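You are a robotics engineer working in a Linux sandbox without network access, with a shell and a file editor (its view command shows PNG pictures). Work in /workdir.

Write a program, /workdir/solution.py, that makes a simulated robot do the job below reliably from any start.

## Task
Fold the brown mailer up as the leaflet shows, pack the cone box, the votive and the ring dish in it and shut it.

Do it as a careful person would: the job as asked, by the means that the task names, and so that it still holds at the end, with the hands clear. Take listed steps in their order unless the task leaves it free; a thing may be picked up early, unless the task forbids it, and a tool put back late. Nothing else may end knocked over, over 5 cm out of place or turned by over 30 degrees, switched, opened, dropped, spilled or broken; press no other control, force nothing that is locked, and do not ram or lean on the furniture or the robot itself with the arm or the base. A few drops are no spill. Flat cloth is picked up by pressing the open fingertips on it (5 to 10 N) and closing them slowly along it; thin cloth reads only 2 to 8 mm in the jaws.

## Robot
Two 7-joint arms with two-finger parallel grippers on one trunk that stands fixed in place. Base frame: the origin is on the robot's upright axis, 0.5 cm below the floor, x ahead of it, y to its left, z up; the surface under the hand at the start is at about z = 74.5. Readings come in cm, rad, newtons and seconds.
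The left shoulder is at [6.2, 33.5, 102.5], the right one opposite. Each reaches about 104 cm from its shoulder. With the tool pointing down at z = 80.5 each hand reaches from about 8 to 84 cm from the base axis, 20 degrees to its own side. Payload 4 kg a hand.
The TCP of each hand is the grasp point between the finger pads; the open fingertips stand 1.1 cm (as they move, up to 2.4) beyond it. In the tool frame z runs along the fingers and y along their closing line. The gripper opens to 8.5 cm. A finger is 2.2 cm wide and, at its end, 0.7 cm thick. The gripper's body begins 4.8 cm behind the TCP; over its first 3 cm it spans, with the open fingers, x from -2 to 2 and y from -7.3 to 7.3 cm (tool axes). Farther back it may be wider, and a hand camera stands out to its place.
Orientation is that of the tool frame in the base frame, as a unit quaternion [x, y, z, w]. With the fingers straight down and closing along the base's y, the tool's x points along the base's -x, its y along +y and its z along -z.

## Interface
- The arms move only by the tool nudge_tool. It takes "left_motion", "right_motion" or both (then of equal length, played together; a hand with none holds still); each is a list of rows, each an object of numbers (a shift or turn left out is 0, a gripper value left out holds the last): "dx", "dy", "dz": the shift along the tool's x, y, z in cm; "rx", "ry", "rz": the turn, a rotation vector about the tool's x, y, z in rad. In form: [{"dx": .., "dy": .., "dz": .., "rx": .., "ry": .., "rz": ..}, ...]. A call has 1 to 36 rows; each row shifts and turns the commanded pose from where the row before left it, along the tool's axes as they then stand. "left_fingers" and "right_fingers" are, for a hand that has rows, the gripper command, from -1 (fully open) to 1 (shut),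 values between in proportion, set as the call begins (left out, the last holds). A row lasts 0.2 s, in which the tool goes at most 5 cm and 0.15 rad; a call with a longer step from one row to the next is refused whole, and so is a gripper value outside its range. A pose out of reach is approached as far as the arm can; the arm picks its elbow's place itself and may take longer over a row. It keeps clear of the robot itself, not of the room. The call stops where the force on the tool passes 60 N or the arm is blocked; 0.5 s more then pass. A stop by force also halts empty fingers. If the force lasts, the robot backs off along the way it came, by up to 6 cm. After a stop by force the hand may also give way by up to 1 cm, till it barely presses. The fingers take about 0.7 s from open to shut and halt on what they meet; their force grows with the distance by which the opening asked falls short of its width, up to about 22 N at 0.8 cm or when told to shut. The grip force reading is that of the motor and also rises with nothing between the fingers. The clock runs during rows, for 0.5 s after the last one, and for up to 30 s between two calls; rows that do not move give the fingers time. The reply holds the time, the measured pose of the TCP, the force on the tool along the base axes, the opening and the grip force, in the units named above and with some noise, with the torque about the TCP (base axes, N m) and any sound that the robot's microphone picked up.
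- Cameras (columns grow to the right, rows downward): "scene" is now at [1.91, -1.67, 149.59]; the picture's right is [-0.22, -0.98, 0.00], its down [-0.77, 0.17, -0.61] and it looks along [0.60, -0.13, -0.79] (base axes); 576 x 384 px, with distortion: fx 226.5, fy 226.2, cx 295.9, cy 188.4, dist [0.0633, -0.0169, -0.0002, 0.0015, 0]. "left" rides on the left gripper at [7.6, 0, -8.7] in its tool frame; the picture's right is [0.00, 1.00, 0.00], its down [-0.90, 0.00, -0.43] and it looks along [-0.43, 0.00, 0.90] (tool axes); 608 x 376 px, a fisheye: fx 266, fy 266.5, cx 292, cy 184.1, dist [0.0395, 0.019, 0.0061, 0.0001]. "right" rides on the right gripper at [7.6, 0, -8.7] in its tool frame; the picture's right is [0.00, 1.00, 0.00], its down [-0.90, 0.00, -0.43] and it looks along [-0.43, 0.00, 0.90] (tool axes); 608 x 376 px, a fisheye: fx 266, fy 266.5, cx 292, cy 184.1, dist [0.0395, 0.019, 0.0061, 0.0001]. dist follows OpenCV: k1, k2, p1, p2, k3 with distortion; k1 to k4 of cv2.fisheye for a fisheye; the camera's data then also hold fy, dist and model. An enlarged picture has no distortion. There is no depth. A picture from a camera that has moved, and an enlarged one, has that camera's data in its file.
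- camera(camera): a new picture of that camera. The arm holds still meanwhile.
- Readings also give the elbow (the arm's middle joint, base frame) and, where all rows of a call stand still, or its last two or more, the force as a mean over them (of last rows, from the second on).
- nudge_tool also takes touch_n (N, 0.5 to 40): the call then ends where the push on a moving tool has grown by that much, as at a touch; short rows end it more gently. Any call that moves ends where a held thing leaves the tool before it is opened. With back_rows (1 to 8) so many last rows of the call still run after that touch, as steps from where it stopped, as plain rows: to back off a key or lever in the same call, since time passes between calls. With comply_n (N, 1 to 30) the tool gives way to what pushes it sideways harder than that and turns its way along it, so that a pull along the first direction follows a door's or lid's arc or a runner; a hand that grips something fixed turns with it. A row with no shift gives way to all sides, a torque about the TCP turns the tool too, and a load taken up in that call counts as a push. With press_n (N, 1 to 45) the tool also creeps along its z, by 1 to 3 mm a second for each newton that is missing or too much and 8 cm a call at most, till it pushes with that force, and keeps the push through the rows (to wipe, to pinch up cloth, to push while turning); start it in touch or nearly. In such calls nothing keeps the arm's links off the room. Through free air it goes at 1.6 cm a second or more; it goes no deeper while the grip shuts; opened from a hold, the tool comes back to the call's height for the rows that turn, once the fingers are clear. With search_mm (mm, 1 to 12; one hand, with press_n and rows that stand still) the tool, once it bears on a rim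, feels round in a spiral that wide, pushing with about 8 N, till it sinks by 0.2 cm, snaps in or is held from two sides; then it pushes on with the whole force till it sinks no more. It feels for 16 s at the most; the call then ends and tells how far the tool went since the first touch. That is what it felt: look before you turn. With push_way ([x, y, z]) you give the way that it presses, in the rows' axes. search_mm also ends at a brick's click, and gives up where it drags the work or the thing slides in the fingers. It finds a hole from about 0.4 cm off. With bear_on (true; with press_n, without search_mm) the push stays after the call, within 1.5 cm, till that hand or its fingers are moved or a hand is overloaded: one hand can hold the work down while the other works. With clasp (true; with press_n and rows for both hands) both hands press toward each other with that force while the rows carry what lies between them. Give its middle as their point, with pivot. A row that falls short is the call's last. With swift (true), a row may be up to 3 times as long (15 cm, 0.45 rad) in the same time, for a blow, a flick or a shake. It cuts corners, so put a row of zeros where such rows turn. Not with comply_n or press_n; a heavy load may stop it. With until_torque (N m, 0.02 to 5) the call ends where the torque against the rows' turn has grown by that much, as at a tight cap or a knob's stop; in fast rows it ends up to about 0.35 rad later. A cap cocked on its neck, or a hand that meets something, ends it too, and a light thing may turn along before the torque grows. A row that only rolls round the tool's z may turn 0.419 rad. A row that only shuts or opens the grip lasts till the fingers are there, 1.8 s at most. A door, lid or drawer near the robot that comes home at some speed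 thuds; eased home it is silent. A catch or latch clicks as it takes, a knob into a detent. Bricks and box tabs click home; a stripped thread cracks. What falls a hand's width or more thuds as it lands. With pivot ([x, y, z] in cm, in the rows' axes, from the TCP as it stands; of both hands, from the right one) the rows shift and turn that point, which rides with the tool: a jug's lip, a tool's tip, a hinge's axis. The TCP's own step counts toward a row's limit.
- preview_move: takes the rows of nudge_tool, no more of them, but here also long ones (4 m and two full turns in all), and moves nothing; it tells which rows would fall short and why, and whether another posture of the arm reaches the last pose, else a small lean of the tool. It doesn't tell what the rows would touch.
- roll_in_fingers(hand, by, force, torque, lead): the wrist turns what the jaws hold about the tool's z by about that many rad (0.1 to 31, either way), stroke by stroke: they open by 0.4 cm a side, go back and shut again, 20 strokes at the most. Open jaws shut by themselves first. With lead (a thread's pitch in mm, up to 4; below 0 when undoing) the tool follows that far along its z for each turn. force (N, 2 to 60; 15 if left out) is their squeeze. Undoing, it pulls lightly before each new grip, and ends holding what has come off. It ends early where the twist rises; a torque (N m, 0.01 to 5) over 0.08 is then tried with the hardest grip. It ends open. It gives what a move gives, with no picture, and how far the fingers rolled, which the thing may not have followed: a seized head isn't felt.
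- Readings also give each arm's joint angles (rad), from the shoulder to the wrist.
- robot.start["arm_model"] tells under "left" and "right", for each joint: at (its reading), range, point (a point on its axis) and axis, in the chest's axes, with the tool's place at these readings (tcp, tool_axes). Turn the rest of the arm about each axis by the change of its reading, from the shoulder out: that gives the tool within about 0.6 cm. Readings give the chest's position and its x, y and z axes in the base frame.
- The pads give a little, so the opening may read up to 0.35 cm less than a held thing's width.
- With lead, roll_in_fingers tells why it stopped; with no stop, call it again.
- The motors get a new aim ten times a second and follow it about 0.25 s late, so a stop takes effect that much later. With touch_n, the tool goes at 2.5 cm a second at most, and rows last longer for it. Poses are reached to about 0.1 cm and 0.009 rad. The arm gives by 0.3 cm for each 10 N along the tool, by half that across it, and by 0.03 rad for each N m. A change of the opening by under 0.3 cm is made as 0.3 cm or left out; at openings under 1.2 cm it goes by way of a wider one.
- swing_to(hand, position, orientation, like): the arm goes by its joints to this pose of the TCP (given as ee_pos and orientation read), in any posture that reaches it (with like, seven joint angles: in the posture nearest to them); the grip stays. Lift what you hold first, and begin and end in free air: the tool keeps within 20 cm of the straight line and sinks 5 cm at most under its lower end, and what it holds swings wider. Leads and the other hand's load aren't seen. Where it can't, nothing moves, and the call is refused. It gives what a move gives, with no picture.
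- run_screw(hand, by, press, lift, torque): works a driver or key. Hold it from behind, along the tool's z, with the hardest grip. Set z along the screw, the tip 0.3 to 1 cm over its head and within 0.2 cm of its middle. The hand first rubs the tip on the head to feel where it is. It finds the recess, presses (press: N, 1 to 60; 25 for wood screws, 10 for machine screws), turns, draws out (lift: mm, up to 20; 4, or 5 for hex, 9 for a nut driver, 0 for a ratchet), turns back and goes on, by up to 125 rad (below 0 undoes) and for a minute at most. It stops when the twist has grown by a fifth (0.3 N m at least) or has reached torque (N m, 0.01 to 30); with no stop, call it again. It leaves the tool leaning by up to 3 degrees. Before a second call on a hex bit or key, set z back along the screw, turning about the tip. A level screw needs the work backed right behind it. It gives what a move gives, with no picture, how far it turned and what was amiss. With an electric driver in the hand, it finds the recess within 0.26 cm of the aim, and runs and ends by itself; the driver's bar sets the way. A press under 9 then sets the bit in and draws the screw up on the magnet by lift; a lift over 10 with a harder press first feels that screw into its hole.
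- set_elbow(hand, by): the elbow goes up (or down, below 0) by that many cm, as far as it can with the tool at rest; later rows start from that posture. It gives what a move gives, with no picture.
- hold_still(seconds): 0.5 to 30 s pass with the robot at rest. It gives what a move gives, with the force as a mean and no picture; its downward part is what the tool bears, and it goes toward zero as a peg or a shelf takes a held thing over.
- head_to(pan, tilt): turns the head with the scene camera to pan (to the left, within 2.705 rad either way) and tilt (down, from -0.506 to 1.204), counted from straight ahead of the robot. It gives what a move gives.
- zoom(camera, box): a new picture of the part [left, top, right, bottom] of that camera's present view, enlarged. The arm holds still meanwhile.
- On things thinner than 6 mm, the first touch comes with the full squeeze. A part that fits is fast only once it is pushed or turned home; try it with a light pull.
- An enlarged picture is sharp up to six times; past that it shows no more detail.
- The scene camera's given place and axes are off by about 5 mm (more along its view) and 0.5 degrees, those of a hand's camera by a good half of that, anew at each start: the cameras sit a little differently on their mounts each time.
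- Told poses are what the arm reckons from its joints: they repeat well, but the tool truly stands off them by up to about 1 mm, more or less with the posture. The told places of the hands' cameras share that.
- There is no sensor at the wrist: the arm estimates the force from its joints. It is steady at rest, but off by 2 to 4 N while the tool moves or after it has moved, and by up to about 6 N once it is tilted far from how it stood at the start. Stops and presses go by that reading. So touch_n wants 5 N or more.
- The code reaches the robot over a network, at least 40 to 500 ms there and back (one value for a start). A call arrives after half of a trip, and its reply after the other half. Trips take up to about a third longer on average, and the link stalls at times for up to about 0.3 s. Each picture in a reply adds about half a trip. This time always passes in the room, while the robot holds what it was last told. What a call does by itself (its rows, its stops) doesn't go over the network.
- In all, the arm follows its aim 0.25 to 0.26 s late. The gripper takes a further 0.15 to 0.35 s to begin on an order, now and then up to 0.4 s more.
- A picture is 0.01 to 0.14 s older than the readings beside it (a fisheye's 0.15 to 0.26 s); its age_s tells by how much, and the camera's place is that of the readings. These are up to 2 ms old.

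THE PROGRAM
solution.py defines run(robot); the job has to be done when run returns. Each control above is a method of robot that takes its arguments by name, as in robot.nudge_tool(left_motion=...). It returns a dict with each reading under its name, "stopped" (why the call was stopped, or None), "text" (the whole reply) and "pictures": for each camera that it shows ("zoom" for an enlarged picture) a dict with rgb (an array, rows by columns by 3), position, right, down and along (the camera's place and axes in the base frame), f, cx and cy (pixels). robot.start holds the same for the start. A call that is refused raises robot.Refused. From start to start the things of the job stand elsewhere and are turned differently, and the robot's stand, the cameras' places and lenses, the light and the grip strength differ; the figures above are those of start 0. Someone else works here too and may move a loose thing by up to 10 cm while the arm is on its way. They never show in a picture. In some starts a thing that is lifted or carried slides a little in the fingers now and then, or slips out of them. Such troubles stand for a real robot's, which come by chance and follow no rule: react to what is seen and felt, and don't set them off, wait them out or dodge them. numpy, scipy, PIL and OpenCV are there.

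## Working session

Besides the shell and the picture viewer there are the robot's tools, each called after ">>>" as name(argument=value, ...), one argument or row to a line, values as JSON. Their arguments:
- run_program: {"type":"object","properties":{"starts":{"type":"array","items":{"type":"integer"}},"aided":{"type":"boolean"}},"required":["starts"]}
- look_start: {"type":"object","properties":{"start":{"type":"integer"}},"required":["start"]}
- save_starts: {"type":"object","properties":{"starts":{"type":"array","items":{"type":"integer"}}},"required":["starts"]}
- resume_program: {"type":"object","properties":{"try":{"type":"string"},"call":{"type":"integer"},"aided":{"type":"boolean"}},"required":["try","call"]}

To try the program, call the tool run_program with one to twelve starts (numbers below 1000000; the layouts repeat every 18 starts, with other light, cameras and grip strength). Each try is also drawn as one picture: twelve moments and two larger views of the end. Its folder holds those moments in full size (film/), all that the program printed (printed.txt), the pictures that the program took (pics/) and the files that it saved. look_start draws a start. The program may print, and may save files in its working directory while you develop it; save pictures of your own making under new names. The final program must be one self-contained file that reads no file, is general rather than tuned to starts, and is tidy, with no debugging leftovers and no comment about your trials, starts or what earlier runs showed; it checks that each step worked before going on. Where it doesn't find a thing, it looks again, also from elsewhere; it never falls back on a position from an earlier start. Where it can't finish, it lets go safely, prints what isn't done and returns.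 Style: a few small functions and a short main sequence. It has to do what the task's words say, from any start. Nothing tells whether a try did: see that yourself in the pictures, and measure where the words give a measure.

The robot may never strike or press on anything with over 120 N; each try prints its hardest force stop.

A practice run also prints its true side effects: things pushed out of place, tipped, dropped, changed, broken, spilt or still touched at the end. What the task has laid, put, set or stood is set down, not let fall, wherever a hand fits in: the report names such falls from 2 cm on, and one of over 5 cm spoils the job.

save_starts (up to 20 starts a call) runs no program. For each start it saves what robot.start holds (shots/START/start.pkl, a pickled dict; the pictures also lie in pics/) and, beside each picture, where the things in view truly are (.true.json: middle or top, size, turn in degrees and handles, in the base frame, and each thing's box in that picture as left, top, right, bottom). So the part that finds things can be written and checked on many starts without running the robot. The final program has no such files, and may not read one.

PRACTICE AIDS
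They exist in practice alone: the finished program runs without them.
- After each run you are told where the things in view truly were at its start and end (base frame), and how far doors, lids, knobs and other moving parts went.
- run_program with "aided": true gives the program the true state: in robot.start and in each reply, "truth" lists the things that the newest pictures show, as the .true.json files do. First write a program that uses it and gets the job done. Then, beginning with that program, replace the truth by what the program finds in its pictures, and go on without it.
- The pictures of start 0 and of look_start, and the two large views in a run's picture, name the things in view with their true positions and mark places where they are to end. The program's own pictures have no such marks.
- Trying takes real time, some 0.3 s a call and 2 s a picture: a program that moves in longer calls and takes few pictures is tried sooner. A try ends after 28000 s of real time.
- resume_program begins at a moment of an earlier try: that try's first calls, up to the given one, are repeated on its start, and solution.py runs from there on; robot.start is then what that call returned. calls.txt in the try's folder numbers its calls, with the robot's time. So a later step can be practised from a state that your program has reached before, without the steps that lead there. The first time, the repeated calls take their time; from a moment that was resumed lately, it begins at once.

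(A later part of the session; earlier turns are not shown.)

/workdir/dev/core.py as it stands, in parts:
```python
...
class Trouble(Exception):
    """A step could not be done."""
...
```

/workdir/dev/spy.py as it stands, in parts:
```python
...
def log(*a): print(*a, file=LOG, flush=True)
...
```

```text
truly, at the start (base frame, cm): brown mailer middle [47.3, -18.9, 73.2], turned -95.0 degrees; cone box middle [54.2, -47.5, 74.1], turned 7.0 degrees; brown mailer inside top [47.7, -19.0, 73.4], turned -95.0 degrees; votive middle [71.0, 9.0, 74.2], turned -123.0 degrees; ring dish middle [65.0, -42.0, 74.0], turned -172.0 degrees; brown mailer left inner wall middle [48.8, 0.4, 73.2], turned to 0.0 degrees (shut 90.0, open 0.0); brown mailer left wall top middle [48.6, -2.9, 73.2], turned to 0.0 degrees (shut 90.0, open 0.0); brown mailer left outer wall middle [48.3, -6.3, 73.2], turned to 0.0 degrees (shut 90.0, open 0.0); drain pin middle [48.3, 17.7, 75.9], turned -92.0 degrees; brown mailer left front ear middle [39.2, -6.3, 73.2], turned to -0.0 degrees (shut 90.0, open 0.0); drain pin middle [53.1, 17.5, 75.9], turned -92.0 degrees; pin block middle [53.1, 17.5, 74.2], turned -92.0 degrees; brown mailer left back ear middle [57.3, -7.7, 73.2], turned to 0.0 degrees (shut 90.0, open 0.0); drain pin middle [57.9, 17.3, 75.9], turned -92.0 degrees; planter core middle [43.4, 25.5, 75.3], turned 88.0 degrees; planter core middle [51.4, 25.1, 75.3], turned 88.0 degrees
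truly, at the end (base frame, cm): brown mailer left wall top middle [52.7, 4.9, 79.3], turned to 89.4 degrees (shut 90.0, open 0.0); brown mailer left lid wing middle [52.8, 4.0, 76.8], turned to 91.4 degrees (shut 90.0, open 0.0); brown mailer left outer wall middle [52.7, 5.2, 76.3], turned to 89.5 degrees (shut 90.0, open 0.0); brown mailer left inner wall middle [52.7, 4.5, 76.3], turned to 89.9 degrees (shut 90.0, open 0.0); drain pin middle [48.3, 17.7, 75.9], turned -92.0 degrees; drain pin middle [53.1, 17.5, 75.9], turned -92.0 degrees; pin block middle [53.1, 17.5, 74.2], turned -92.0 degrees; brown mailer lid middle [53.4, -4.4, 79.1], turned to 91.0 degrees (shut 90.0, open 0.0); drain pin middle [57.9, 17.3, 75.9], turned -92.0 degrees; brown mailer front wall middle [47.2, -4.8, 76.2], turned to 89.1 degrees (shut 90.0, open 0.0); brown mailer tuck flap middle [47.5, -4.8, 76.1], turned to 88.6 degrees (shut 90.0, open 0.0); brown mailer back wall middle [59.5, -3.9, 76.3], turned to 91.3 degrees (shut 90.0, open 0.0); planter core middle [51.4, 25.1, 75.3], turned 88.0 degrees; planter core middle [43.4, 25.5, 75.3], turned 88.0 degrees; planter core middle [59.4, 24.8, 75.3], turned 88.0 degrees; brown mailer right wall top middle [54.1, -13.6, 79.4], turned to 81.4 degrees (shut 90.0, open 0.0)
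truly, parts that move: brown mailer left inner wall turns from 90 (shut) to 0 (open) degrees: 0 at the start, 0 to 112.2 on the way, 89.9 at the end; brown mailer left wall top turns from 90 (shut) to 0 (open) degrees: 0 at the start, 0 to 90.8 on the way, 89.4 at the end; brown mailer left outer wall turns from 90 (shut) to 0 (open) degrees: 0 at the start, 0 to 90.4 on the way, 89.5 at the end; brown mailer left front ear turns from 90 (shut) to 0 (open) degrees: -0 at the start, -4.4 to 148.4 on the way, 89.5 at the end; brown mailer left back ear turns from 90 (shut) to 0 (open) degrees: 0 at the start, 0 to 157.6 on the way, 89.5 at the end; brown mailer right inner wall turns from 90 (shut) to 0 (open) degrees: 0 at the start, 0 to 119.9 on the way, 97.8 at the end; brown mailer right wall top turns from 90 (shut) to 0 (open) degrees: 0 at the start, 0 to 85.7 on the way, 81.4 at the end; brown mailer right back ear turns from 90 (shut) to 0 (open) degrees: 0 at the start, 0 to 155.1 on the way, 89.5 at the end
The mailer is folded, packed and shut.

start 136: the program ran to its end; ended at 1255 s after 550 calls; force stops 0; side effects: none; picture: runs/091_start136/film.png
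truly, at the start (base frame, cm): brown mailer middle [43.6, -22.6, 74.5], turned -116.0 degrees; cone box middle [48.7, -47.8, 75.3], turned 17.0 degrees; brown mailer inside top [44.0, -22.8, 74.6], turned -116.0 degrees; votive middle [66.4, -3.0, 75.4], turned -119.0 degrees; ring dish middle [63.4, -51.0, 75.2], turned 47.0 degrees; brown mailer right inner wall middle [35.0, -40.0, 74.5], turned to 0.0 degrees (shut 90.0, open 0.0); brown mailer right wall top middle [36.5, -37.0, 74.5], turned to 0.0 degrees (shut 90.0, open 0.0); brown mailer right outer wall middle [38.0, -34.0, 74.5], turned to 0.0 degrees (shut 90.0, open 0.0); brown mailer right back ear middle [46.4, -37.4, 74.5], turned to 0.0 degrees (shut 90.0, open 0.0); brown mailer right front ear middle [30.2, -29.3, 74.5], turned to -0.0 degrees (shut 90.0, open 0.0); brown mailer left front ear middle [40.9, -7.9, 74.5], turned to -0.0 degrees (shut 90.0, open 0.0); brown mailer right lid wing middle [55.3, -40.4, 74.5], turned to 0.0 degrees (shut 90.0, open 0.0); drain pin middle [50.4, 9.1, 77.1], turned -103.0 degrees; brown mailer left wall top middle [50.8, -8.3, 74.5], turned to 0.0 degrees (shut 90.0, open 0.0); brown mailer left outer wall middle [49.3, -11.3, 74.5], turned to 0.0 degrees (shut 90.0, open 0.0); brown mailer left inner wall middle [52.3, -5.3, 74.5], turned to 0.0 degrees (shut 90.0, open 0.0)
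truly, at the end (base frame, cm): brown mailer right wall top middle [51.7, -20.3, 80.6], turned to 81.9 degrees (shut 90.0, open 0.0); brown mailer right outer wall middle [51.7, -20.6, 77.6], turned to 89.6 degrees (shut 90.0, open 0.0); brown mailer right lid wing middle [51.6, -19.4, 78.1], turned to 92.3 degrees (shut 90.0, open 0.0); brown mailer right inner wall middle [51.6, -19.9, 77.7], turned to 97.3 degrees (shut 90.0, open 0.0); brown mailer lid middle [51.1, -11.0, 80.4], turned to 91.0 degrees (shut 90.0, open 0.0); brown mailer front wall middle [44.9, -11.4, 77.5], turned to 89.1 degrees (shut 90.0, open 0.0); brown mailer tuck flap middle [45.2, -11.4, 77.4], turned to 88.6 degrees (shut 90.0, open 0.0); brown mailer back wall middle [57.2, -10.7, 77.6], turned to 91.2 degrees (shut 90.0, open 0.0); drain pin middle [50.4, 9.1, 77.1], turned -103.0 degrees; brown mailer left wall top middle [50.5, -1.8, 80.6], turned to 81.9 degrees (shut 90.0, open 0.0); drain pin middle [55.1, 8.0, 77.1], turned -103.0 degrees; brown mailer left lid wing middle [50.6, -2.7, 78.1], turned to 91.1 degrees (shut 90.0, open 0.0); planter core middle [47.0, 17.5, 76.5], turned 77.0 degrees; planter core middle [54.8, 15.8, 76.5], turned 77.0 degrees; brown mailer left inner wall middle [50.5, -2.2, 77.7], turned to 97.4 degrees (shut 90.0, open 0.0); pin block middle [55.1, 8.0, 75.4], turned -103.0 degrees
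truly, parts that move: brown mailer right inner wall turns from 90 (shut) to 0 (open) degrees: 0 at the start, 0 to 120 on the way, 97.3 at the end; brown mailer right wall top turns from 90 (shut) to 0 (open) degrees: 0 at the start, -0.1 to 86.6 on the way, 81.9 at the end; brown mailer right outer wall turns from 90 (shut) to 0 (open) degrees: 0 at the start, 0 to 90.4 on the way, 89.6 at the end; brown mailer right back ear turns from 90 (shut) to 0 (open) degrees: 0 at the start, 0 to 155.3 on the way, 89.5 at the end; brown mailer right front ear turns from 90 (shut) to 0 (open) degrees: -0 at the start, -5 to 147.7 on the way, 89.5 at the end; brown mailer left front ear turns from 90 (shut) to 0 (open) degrees: -0 at the start, -5 to 149.8 on the way, 89.5 at the end; brown mailer right lid wing turns from 90 (shut) to 0 (open) degrees: 0 at the start, -0.6 to 157.3 on the way, 92.3 at the end; brown mailer left wall top turns from 90 (shut) to 0 (open) degrees: 0 at the start, 0 to 83.2 on the way, 81.9 at the end
The mailer is folded, packed and shut.

start 137: the program ran to its end; ended at 1321 s after 585 calls; force stops 0; side effects: none; picture: runs/091_start137/film.png
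truly, at the start (base frame, cm): brown mailer middle [43.4, -7.4, 73.8], turned -67.0 degrees; cone box middle [65.3, -31.1, 74.7], turned -107.0 degrees; brown mailer inside top [43.8, -7.2, 74.0], turned -67.0 degrees; votive middle [56.4, 24.3, 74.8], turned 99.0 degrees; ring dish middle [76.2, -14.6, 74.6], turned 99.0 degrees; brown mailer left back ear middle [47.1, 7.2, 73.8], turned to 0.0 degrees (shut 90.0, open 0.0); brown mailer left wall top middle [37.2, 7.4, 73.8], turned to 0.0 degrees (shut 90.0, open 0.0); brown mailer left outer wall middle [38.5, 4.3, 73.8], turned to 0.0 degrees (shut 90.0, open 0.0); brown mailer left inner wall middle [35.9, 10.5, 73.8], turned to 0.0 degrees (shut 90.0, open 0.0); brown mailer right inner wall middle [50.9, -25.2, 73.8], turned to 0.0 degrees (shut 90.0, open 0.0); brown mailer left lid wing middle [56.2, 9.6, 73.8], turned to 0.0 degrees (shut 90.0, open 0.0); brown mailer right front ear middle [39.7, -21.9, 73.8], turned to -0.0 degrees (shut 90.0, open 0.0); brown mailer right wall top middle [49.6, -22.2, 73.8], turned to 0.0 degrees (shut 90.0, open 0.0); brown mailer right outer wall middle [48.3, -19.0, 73.8], turned to 0.0 degrees (shut 90.0, open 0.0); drain pin middle [40.5, 29.3, 76.5], turned -77.0 degrees; brown mailer back wall middle [51.9, -3.8, 73.8], turned to -0.0 degrees (shut 90.0, open 0.0)
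truly, at the end (base frame, cm): brown mailer middle [54.9, -4.1, 73.8], turned -81.0 degrees; brown mailer left wall top middle [53.4, 5.1, 79.9], turned to 93.0 degrees (shut 90.0, open 0.0); brown mailer left lid wing middle [53.5, 4.2, 77.4], turned to 90.9 degrees (shut 90.0, open 0.0); brown mailer left outer wall middle [53.4, 5.4, 76.9], turned to 89.6 degrees (shut 90.0, open 0.0); brown mailer left inner wall middle [53.5, 4.7, 76.9], turned to 86.3 degrees (shut 90.0, open 0.0); brown mailer lid middle [54.9, -4.1, 79.7], turned to 90.9 degrees (shut 90.0, open 0.0); brown mailer tuck flap middle [49.1, -5.0, 76.8], turned to 88.7 degrees (shut 90.0, open 0.0); brown mailer front wall middle [48.8, -5.1, 76.8], turned to 89.1 degrees (shut 90.0, open 0.0); brown mailer back wall middle [60.9, -3.1, 76.9], turned to 91.2 degrees (shut 90.0, open 0.0); brown mailer right wall top middle [56.4, -13.2, 79.9], turned to 86.4 degrees (shut 90.0, open 0.0); brown mailer right lid wing middle [56.2, -12.3, 77.4], turned to 92.4 degrees (shut 90.0, open 0.0); brown mailer right outer wall middle [56.4, -13.5, 76.9], turned to 89.6 degrees (shut 90.0, open 0.0); brown mailer right inner wall middle [56.3, -12.8, 77.0], turned to 92.9 degrees (shut 90.0, open 0.0); drain pin middle [45.2, 30.4, 76.5], turned -77.0 degrees; drain pin middle [40.5, 29.3, 76.5], turned -77.0 degrees; drain pin middle [49.9, 31.4, 76.5], turned -77.0 degrees
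truly, parts that move: brown mailer left back ear turns from 90 (shut) to 0 (open) degrees: 0 at the start, 0 to 156.9 on the way, 89.5 at the end; brown mailer left wall top turns from 90 (shut) to 0 (open) degrees: 0 at the start, -0.1 to 98 on the way, 93 at the end; brown mailer left outer wall turns from 90 (shut) to 0 (open) degrees: 0 at the start, 0 to 90.4 on the way, 89.6 at the end; brown mailer left inner wall turns from 90 (shut) to 0 (open) degrees: 0 at the start, 0 to 103.2 on the way, 86.3 at the end; brown mailer right inner wall turns from 90 (shut) to 0 (open) degrees: 0 at the start, 0 to 122 on the way, 92.9 at the end; brown mailer left lid wing turns from 90 (shut) to 0 (open) degrees: 0 at the start, 0 to 155.6 on the way, 90.9 at the end; brown mailer right front ear turns from 90 (shut) to 0 (open) degrees: -0 at the start, -7.2 to 146.5 on the way, 89.5 at the end; brown mailer right wall top turns from 90 (shut) to 0 (open) degrees: 0 at the start, 0 to 91.1 on the way, 86.4 at the end
The mailer is folded, packed and shut.
```

```bash
cd /workdir && cat > dev/e <<'EOF'
#!/bin/bash
# end states of a run
if [ -z "$1" ]; then n=$(ls /workdir/runs | cut -d_ -f1 | sort -n | tail -1); else n=$(printf %03d $((10#$1))); fi
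for d in /workdir/runs/${n}_start*; do echo "${d##*start}: $(grep END $d/log.txt | grep -oE ' (l|tf|fw|lwt|rwt|ring|voti|cone)=[^ ]*' | tr -d '\n') | $(grep -E '  check' $d/log.txt | awk '$3>0{printf "%s %s; ",$2,$3}') | pk $(grep -c 'close look' $d/log.txt) th $(grep -c thud $d/log.txt) tabs $(grep -c 'press_tabs W' $d/log.txt) minroom $(grep '   room' $d/log.txt | awk '{print $2}' | sort -n | head -1) $(grep -oE 'STOOP|the [a-z ]* leant[^N]*N|Trouble.*|REFUSED.{50}|Error.*' $d/log.txt | head -4 | tr '\n' ';')"; done
EOF
chmod +x dev/e; dev/e
```

```text
110:  fw=89 lwt=86 rwt=81 l=91.0 tf=89 ring=1.7,-4.5,1.3t0 voti=2.4,4.2,1.5t0 cone=-3.7,0.1,1.4t0 |  | pk 4 th 0 tabs 2 minroom 0.6 STOOP;STOOP;
124:  fw=89 l=90.9 rwt=85 lwt=90 tf=89 ring=2.5,-4.1,1.3t0 voti=2.9,4.2,1.5t0 cone=-2.9,0.0,1.4t0 | shut_lid 0.29;  | pk 3 th 0 tabs 2 minroom 0.8 REFUSED swing_to hold_wall it found no way there; nothing;STOOP;STOOP;
125:  fw=89 lwt=92 rwt=83 l=90.9 tf=89 cone=-3.3,0.0,1.4t0 ring=2.4,-4.2,1.3t0 voti=2.5,4.0,1.5t0 |  | pk 4 th 0 tabs 2 minroom 0.4 STOOP;STOOP;
127:  lwt=91 l=91.0 rwt=85 tf=89 fw=89 ring=2.5,-4.3,1.3t0 voti=2.9,3.9,1.5t0 cone=-3.2,0.3,1.4t0 | shut_lid 0.66;  | pk 6 th 0 tabs 2 minroom 0.4 STOOP;STOOP;STOOP;STOOP;
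129:  lwt=90 rwt=84 fw=89 l=91.0 tf=89 ring=2.8,-4.3,1.3t0 voti=2.5,4.2,1.4t0 cone=-3.1,0.0,1.3t0 |  | pk 3 th 0 tabs 2 minroom 0.8 STOOP;STOOP;STOOP;
130:  lwt=94 rwt=89 fw=89 l=-1 tf=-1 ring=2.6,-4.4,1.6t0 voti=2.6,4.1,1.9t0 cone=-2.9,-0.1,1.4t0 |  | pk 5 th 0 tabs 2 minroom 0.3 Trouble: the cone box is not in the box <module>/run/trial/run/pack;
131:  fw=89 lwt=88 rwt=83 l=91.0 tf=89 ring=1.9,-4.6,1.2t0 voti=3.0,4.1,1.4t0 cone=-3.4,-0.2,1.3t0 | fold_front_wall 1.00;  | pk 3 th 0 tabs 2 minroom 0.3 STOOP;STOOP;STOOP;
133:  lwt=89 rwt=81 fw=89 l=91.0 tf=89 ring=2.3,-4.5,1.3t0 voti=2.7,4.2,1.5t0 cone=-3.1,0.0,1.4t0 |  | pk 4 th 0 tabs 2 minroom 0.0 STOOP;
136:  lwt=82 rwt=82 fw=89 l=91.0 tf=89 ring=2.4,-4.2,1.3t0 voti=2.5,4.3,1.5t0 cone=-3.3,0.2,1.4t0 | shut_lid 0.58;  | pk 3 th 0 tabs 2 minroom 0.6 STOOP;STOOP;STOOP;
137:  lwt=93 rwt=86 fw=89 l=90.9 tf=89 ring=3.0,-4.0,1.3t0 voti=3.1,4.6,1.5t0 cone=-3.6,-0.3,1.4t0 | fold_front_wall 0.96; fold_front_wall 0.92;  | pk 4 th 0 tabs 2 minroom 0.5 STOOP;STOOP;STOOP;STOOP;
80:  l=90.9 rwt=83 tf=89 lwt=89 fw=89 cone=-3.3,0.1,1.4t0 ring=2.9,-4.3,1.3t0 voti=2.7,4.0,1.5t0 |  | pk 3 th 0 tabs 2 minroom -1.1 STOOP;STOOP;
88:  lwt=91 fw=89 rwt=88 l=91.0 tf=89 ring=2.7,-4.4,1.3t0 voti=2.8,4.3,1.5t0 cone=-3.8,0.2,1.4t0 | fold_front_wall 1.00; shut_lid 0.40;  | pk 4 th 0 tabs 2 minroom 0.2 STOOP;
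```

```bash
cd /workdir && grep -E "inside|search|close look" runs/091_start130/log.txt | cut -c1-120 | tail -22; grep -h -B4 STOOP runs/091_start129/log.txt runs/091_start137/log.txt | cut -c1-90 | head -42; grep -E "check fold_front_wall|crease W|pry W" runs/091_start137/log.txt | head -6 | cut -c1-160; grep -B3 "check fold_front_wall" runs/091_start137/log.txt runs/091_start131/log.txt runs/091_start88/log.txt -h| cut -c1-120
```

```text
  search cone box [49.1  -5.3  73.95] 0.01
  search cone box [49.1  -9.8  73.95] 0.50
  search cone box [ 49.1  -11.15  73.95] 0.22
  search cone box [49.1  -5.3  73.95] 0.01
  search cone box [49.1  -5.3  73.95] 0.01
  search cone box [49.1  -9.8  73.95] 0.51
  search cone box [ 49.1  -11.15  73.95] 0.22
  search cone box [49.1  -5.3  73.95] 0.01
  search cone box [49.1  -5.3  73.95] 0.01
  search cone box [49.1  -9.8  73.95] 0.51
  search cone box [ 49.1  -11.15  73.95] 0.22
  search cone box [49.1  -5.3  73.95] 0.01
  search cone box [49.1  -5.3  73.95] 0.01
  search cone box [49.1  -9.8  73.95] 0.50
  search cone box [ 49.1  -11.15  73.95] 0.22
  search cone box [49.1  -5.3  73.95] 0.01
  search cone box [49.1  -5.3  73.95] 0.01
  search cone box [49.1  -9.8  73.95] 0.49
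  search cone box [ 49.1  -11.15  73.95] 0.22
  search cone box [49.1  -5.3  73.95] 0.01
  search cone box [49.1  -5.3  73.95] 0.01
  search cone box [49.1  -9.8  73.95] 0.50
296 roll_side  l[1.7,9.0,26.4]w3.00/0 F[1,1,-2] M=-0.2,0.2,0.2y0t0
297 roll_side G l[1.8,9.0,26.4]w0.00/26 F[1,1,-2]
   room 1.1 1 [ 0.1   0.3  -0.54  1.64  0.38  1.08 -0.94] 
298 roll_side S l[-1.5,21.0,27.0]w0.00/26 F[-2,-1,-2] M=0.0,0.2,0.2y0t0
   room 1.2 1 [ 0.1   0.3  -0.54  1.64  0.38  1.08 -0.94] STOOP
--
457 fold_flap W l[3.0,2.9,15.0]w0.00/26 F[-3,2,1] r[-6.2,-5.2,0.6]w0.28/27 F[-4,-2,28]
458 fold_flap  l[1.9,3.0,21.2]w0.00/26 F[-1,0,-3] tf=85
   room 6.6 1 [ 0.46  0.65  0.27  1.22 -0.39  1.15  0.32] 
459 fold_wing S l[10.0,11.0,21.5]w0.00/26 F[-1,-0,-0]
   room 6.6 1 [ 0.46  0.65  0.27  1.22 -0.39  1.15  0.32] STOOP
--
489 pinch G l[-6.2,5.2,0.6]w0.28/27 F[-1,1,-1] fw=90 lwt=90 M=0.0,0.2,0.2y1t0
490 hold_wall P l[-6.2,5.2,0.6]w0.28/26 F[-7,8,30]
   room 5.0 1 [ 0.2   0.68  0.03  1.13 -0.27  1.23  0.51] 
491 fold_wing S r[9.9,-11.0,21.5]w0.00/26 F[1,-1,1]
   room 6.6 1 [ 0.2   0.69  0.03  1.13 -0.27  1.23  0.51] STOOP
--
253 roll_side S r[-1.7,-19.6,26.9]w0.00/36 F[1,-0,0]
254 roll_side S r[-2.0,-20.0,27.0]w0.00/36 F[2,1,0]
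255 roll_side S r[-1.9,-20.4,26.9]w0.00/36 F[3,-1,-0]
256 roll_side S r[-1.5,-21.0,27.0]w0.00/36 F[1,-0,0]
   room 1.1 1 [ 1.04  0.87  1.81  1.65 -1.05  1.53  0.87] STOOP
--
   room 1.4 3 [-0.3   0.46 -1.13  1.64  0.67  1.19 -1.11] 
315 roll_side S l[0.6,12.7,26.5]w0.00/36 F[2,1,-0]
316 roll_side S l[-0.5,16.8,26.7]w0.00/36 F[1,-0,-1] M=-0.2,0.0,0.2y0t0
317 roll_side S l[-1.5,21.0,27.0]w0.00/36 F[4,1,-1] lbe=92
   room 1.2 1 [-0.3   0.46 -1.13  1.64  0.67  1.19 -1.11] STOOP
--
396 pick G l[0.6,21.9,29.1]w2.40/0 F[3,2,0]
   room 4.6 2 [-0.19  0.34 -0.85  1.66  0.45  1.12 -0.92] 
397 pick S l[-1.0,22.1,28.0]w2.40/0 F[-0,1,1]
398 pick S l[-2.4,22.0,26.9]w2.40/0 F[2,1,-0]
   room 4.6 1 [-0.19  0.34 -0.85  1.66  0.45  1.12 -0.92] STOOP
--
487 fold_flap W l[2.9,2.9,15.0]w0.00/36 F[1,1,4] r[-6.0,-5.3,0.5]w0.27/39 F[-6,-2,28] l=-1
488 fold_flap  l[1.8,3.0,21.2]w0.00/36 F[1,2,-0] tf=84
   room 6.5 1 [ 0.48  0.66  0.31  1.21 -0.42  1.15  0.28] 
489 fold_wing S l[9.9,11.0,21.4]w0.00/36 F[2,1,-0] M=0.2,0.2,0.2y0t0
   room 6.5 1 [ 0.48  0.66  0.31  1.21 -0.42  1.15  0.28] STOOP
50 pry W l[-9.4,1.9,4.6]w0.00/35 F[-3,-1,-1] r[3.5,2.5,1.0]w0.00/35 F[5,-2,41] M=0.2,0.0,0.2y1t0
53 crease W l[-3.6,6.4,3.6]w0.00/32 F[-4,4,6] r[3.5,2.5,1.0]w0.00/35 F[5,-2,41] fw=137 lfe=-4 rfe=-4
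  check fold_front_wall 0.96
71 pry W l[-7.7,2.1,4.5]w0.00/35 F[2,1,-1] r[3.1,2.4,1.0]w0.00/36 F[5,-1,41]
74 crease W l[-3.8,6.6,3.5]w0.00/35 F[-4,3,4] r[3.1,2.4,1.0]w0.00/34 F[5,-2,41] lfe=-7 rfe=-7
  check fold_front_wall 0.92
53 crease W l[-3.6,6.4,3.6]w0.00/32 F[-4,4,6] r[3.5,2.5,1.0]w0.00/35 F[5,-2,41] fw=137 lfe=-4 rfe=-4
54 crease  l[-11.0,6.4,4.1]w0.00/32 F[2,3,1] fw=79 lfe=-1 rfe=-1
55 crease  l[-10.9,6.3,10.9]w0.00/32 F[1,2,2]
  check fold_front_wall 0.96
--
74 crease W l[-3.8,6.6,3.5]w0.00/35 F[-4,3,4] r[3.1,2.4,1.0]w0.00/34 F[5,-2,41] lfe=-7 rfe=-7
75 crease  l[-11.1,6.6,4.2]w0.00/32 F[3,1,0] fw=82 lfe=-1 rfe=-1
76 crease  l[-11.2,6.7,11.0]w0.00/32 F[2,1,-1]
  check fold_front_wall 0.92
--
55 crease W l[-3.6,6.5,3.3]w0.00/20 F[-1,-1,1] r[3.4,2.6,0.9]w0.00/29 F[2,-6,42]
56 crease  l[-11.1,6.5,4.1]w0.00/20 F[-1,-1,0]
57 crease  l[-11.2,6.6,10.9]w0.00/20 F[1,-1,1]
  check fold_front_wall 1.00
--
75 crease W l[-3.7,6.5,3.5]w0.00/29 F[-4,1,5] r[3.1,2.6,1.0]w0.00/29 F[7,-5,40] fw=137 lfe=-5 rfe=-5
76 crease  l[-11.0,6.5,4.1]w0.00/21 F[-1,0,-0] fw=80 lfe=-1 rfe=-1
77 crease  l[-11.0,6.5,10.9]w0.00/21 F[-1,-0,0]
  check fold_front_wall -1.00
--
54 crease W l[-3.7,6.6,3.4]w0.00/24 F[-0,-0,1] r[3.5,2.6,1.0]w0.00/22 F[3,-3,41] M=0.5,0.0,0.2y0t0
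55 crease  l[-11.2,6.6,4.2]w0.00/25 F[1,-1,-1] M=0.5,0.0,0.2y-1t0
56 crease  l[-11.4,6.6,11.1]w0.00/25 F[-0,1,-2]
  check fold_front_wall 1.00
--
76 crease W l[-3.8,6.5,3.6]w0.00/25 F[-3,-1,2] r[3.2,2.5,1.0]w0.00/22 F[7,-2,41] lfe=-2 rfe=-2
77 crease  l[-11.1,6.5,4.2]w0.00/25 F[-1,-0,-1] fw=78 lfe=-1 rfe=-1
78 crease  l[-11.1,6.5,10.9]w0.00/24 F[-0,-1,-1]
  check fold_front_wall -1.00
```

```bash
cd /workdir && wc dev/*.py && cat dev/b
```

```text
  322  1860 15640 dev/core.py
   16    48   999 dev/cv.py
   79   307  4439 dev/dry.py
   18    91  1275 dev/dry2.py
   31    97  1818 dev/e1.py
   21    58   995 dev/e2.py
   16    42   949 dev/e3.py
   23    64  1133 dev/e4.py
   28   104  1687 dev/e5.py
   23    82  1379 dev/e6.py
   18    60   919 dev/e7.py
   12    51   730 dev/ed.py
  282  1710 12277 dev/fold.py
   18    70   930 dev/hand.py
   91   672  4836 dev/lib0.py
   16    67   886 dev/m.py
  250  1226 10205 dev/main.py
   73   513  3768 dev/pack.py
  169  1104  8789 dev/see.py
   60   736  5950 dev/spy.py
   22    41   772 dev/t1.py
    5    18   203 dev/t10.py
   18    84   686 dev/t11.py
   12    41   390 dev/t12.py
    6    25   200 dev/t13.py
    8    12   276 dev/t2.py
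    9    14   326 dev/t3.py
   12    20   351 dev/t4.py
   10    17   327 dev/t5.py
   18    46   946 dev/t6.py
    4    10    97 dev/t7.py
   12    38   447 dev/t8.py
    2     9    67 dev/t9.py
   15    46   786 dev/top.py
 1719  9383 85478 total
#!/bin/bash
# b trial [first call number]
cd /workdir; { cat dev/core.py dev/see.py dev/fold.py dev/pack.py dev/main.py dev/spy.py dev/$1.py 2>/dev/null; echo; echo "N0=${2:-0}"; } > solution.py; python3 -m py_compile solution.py
```

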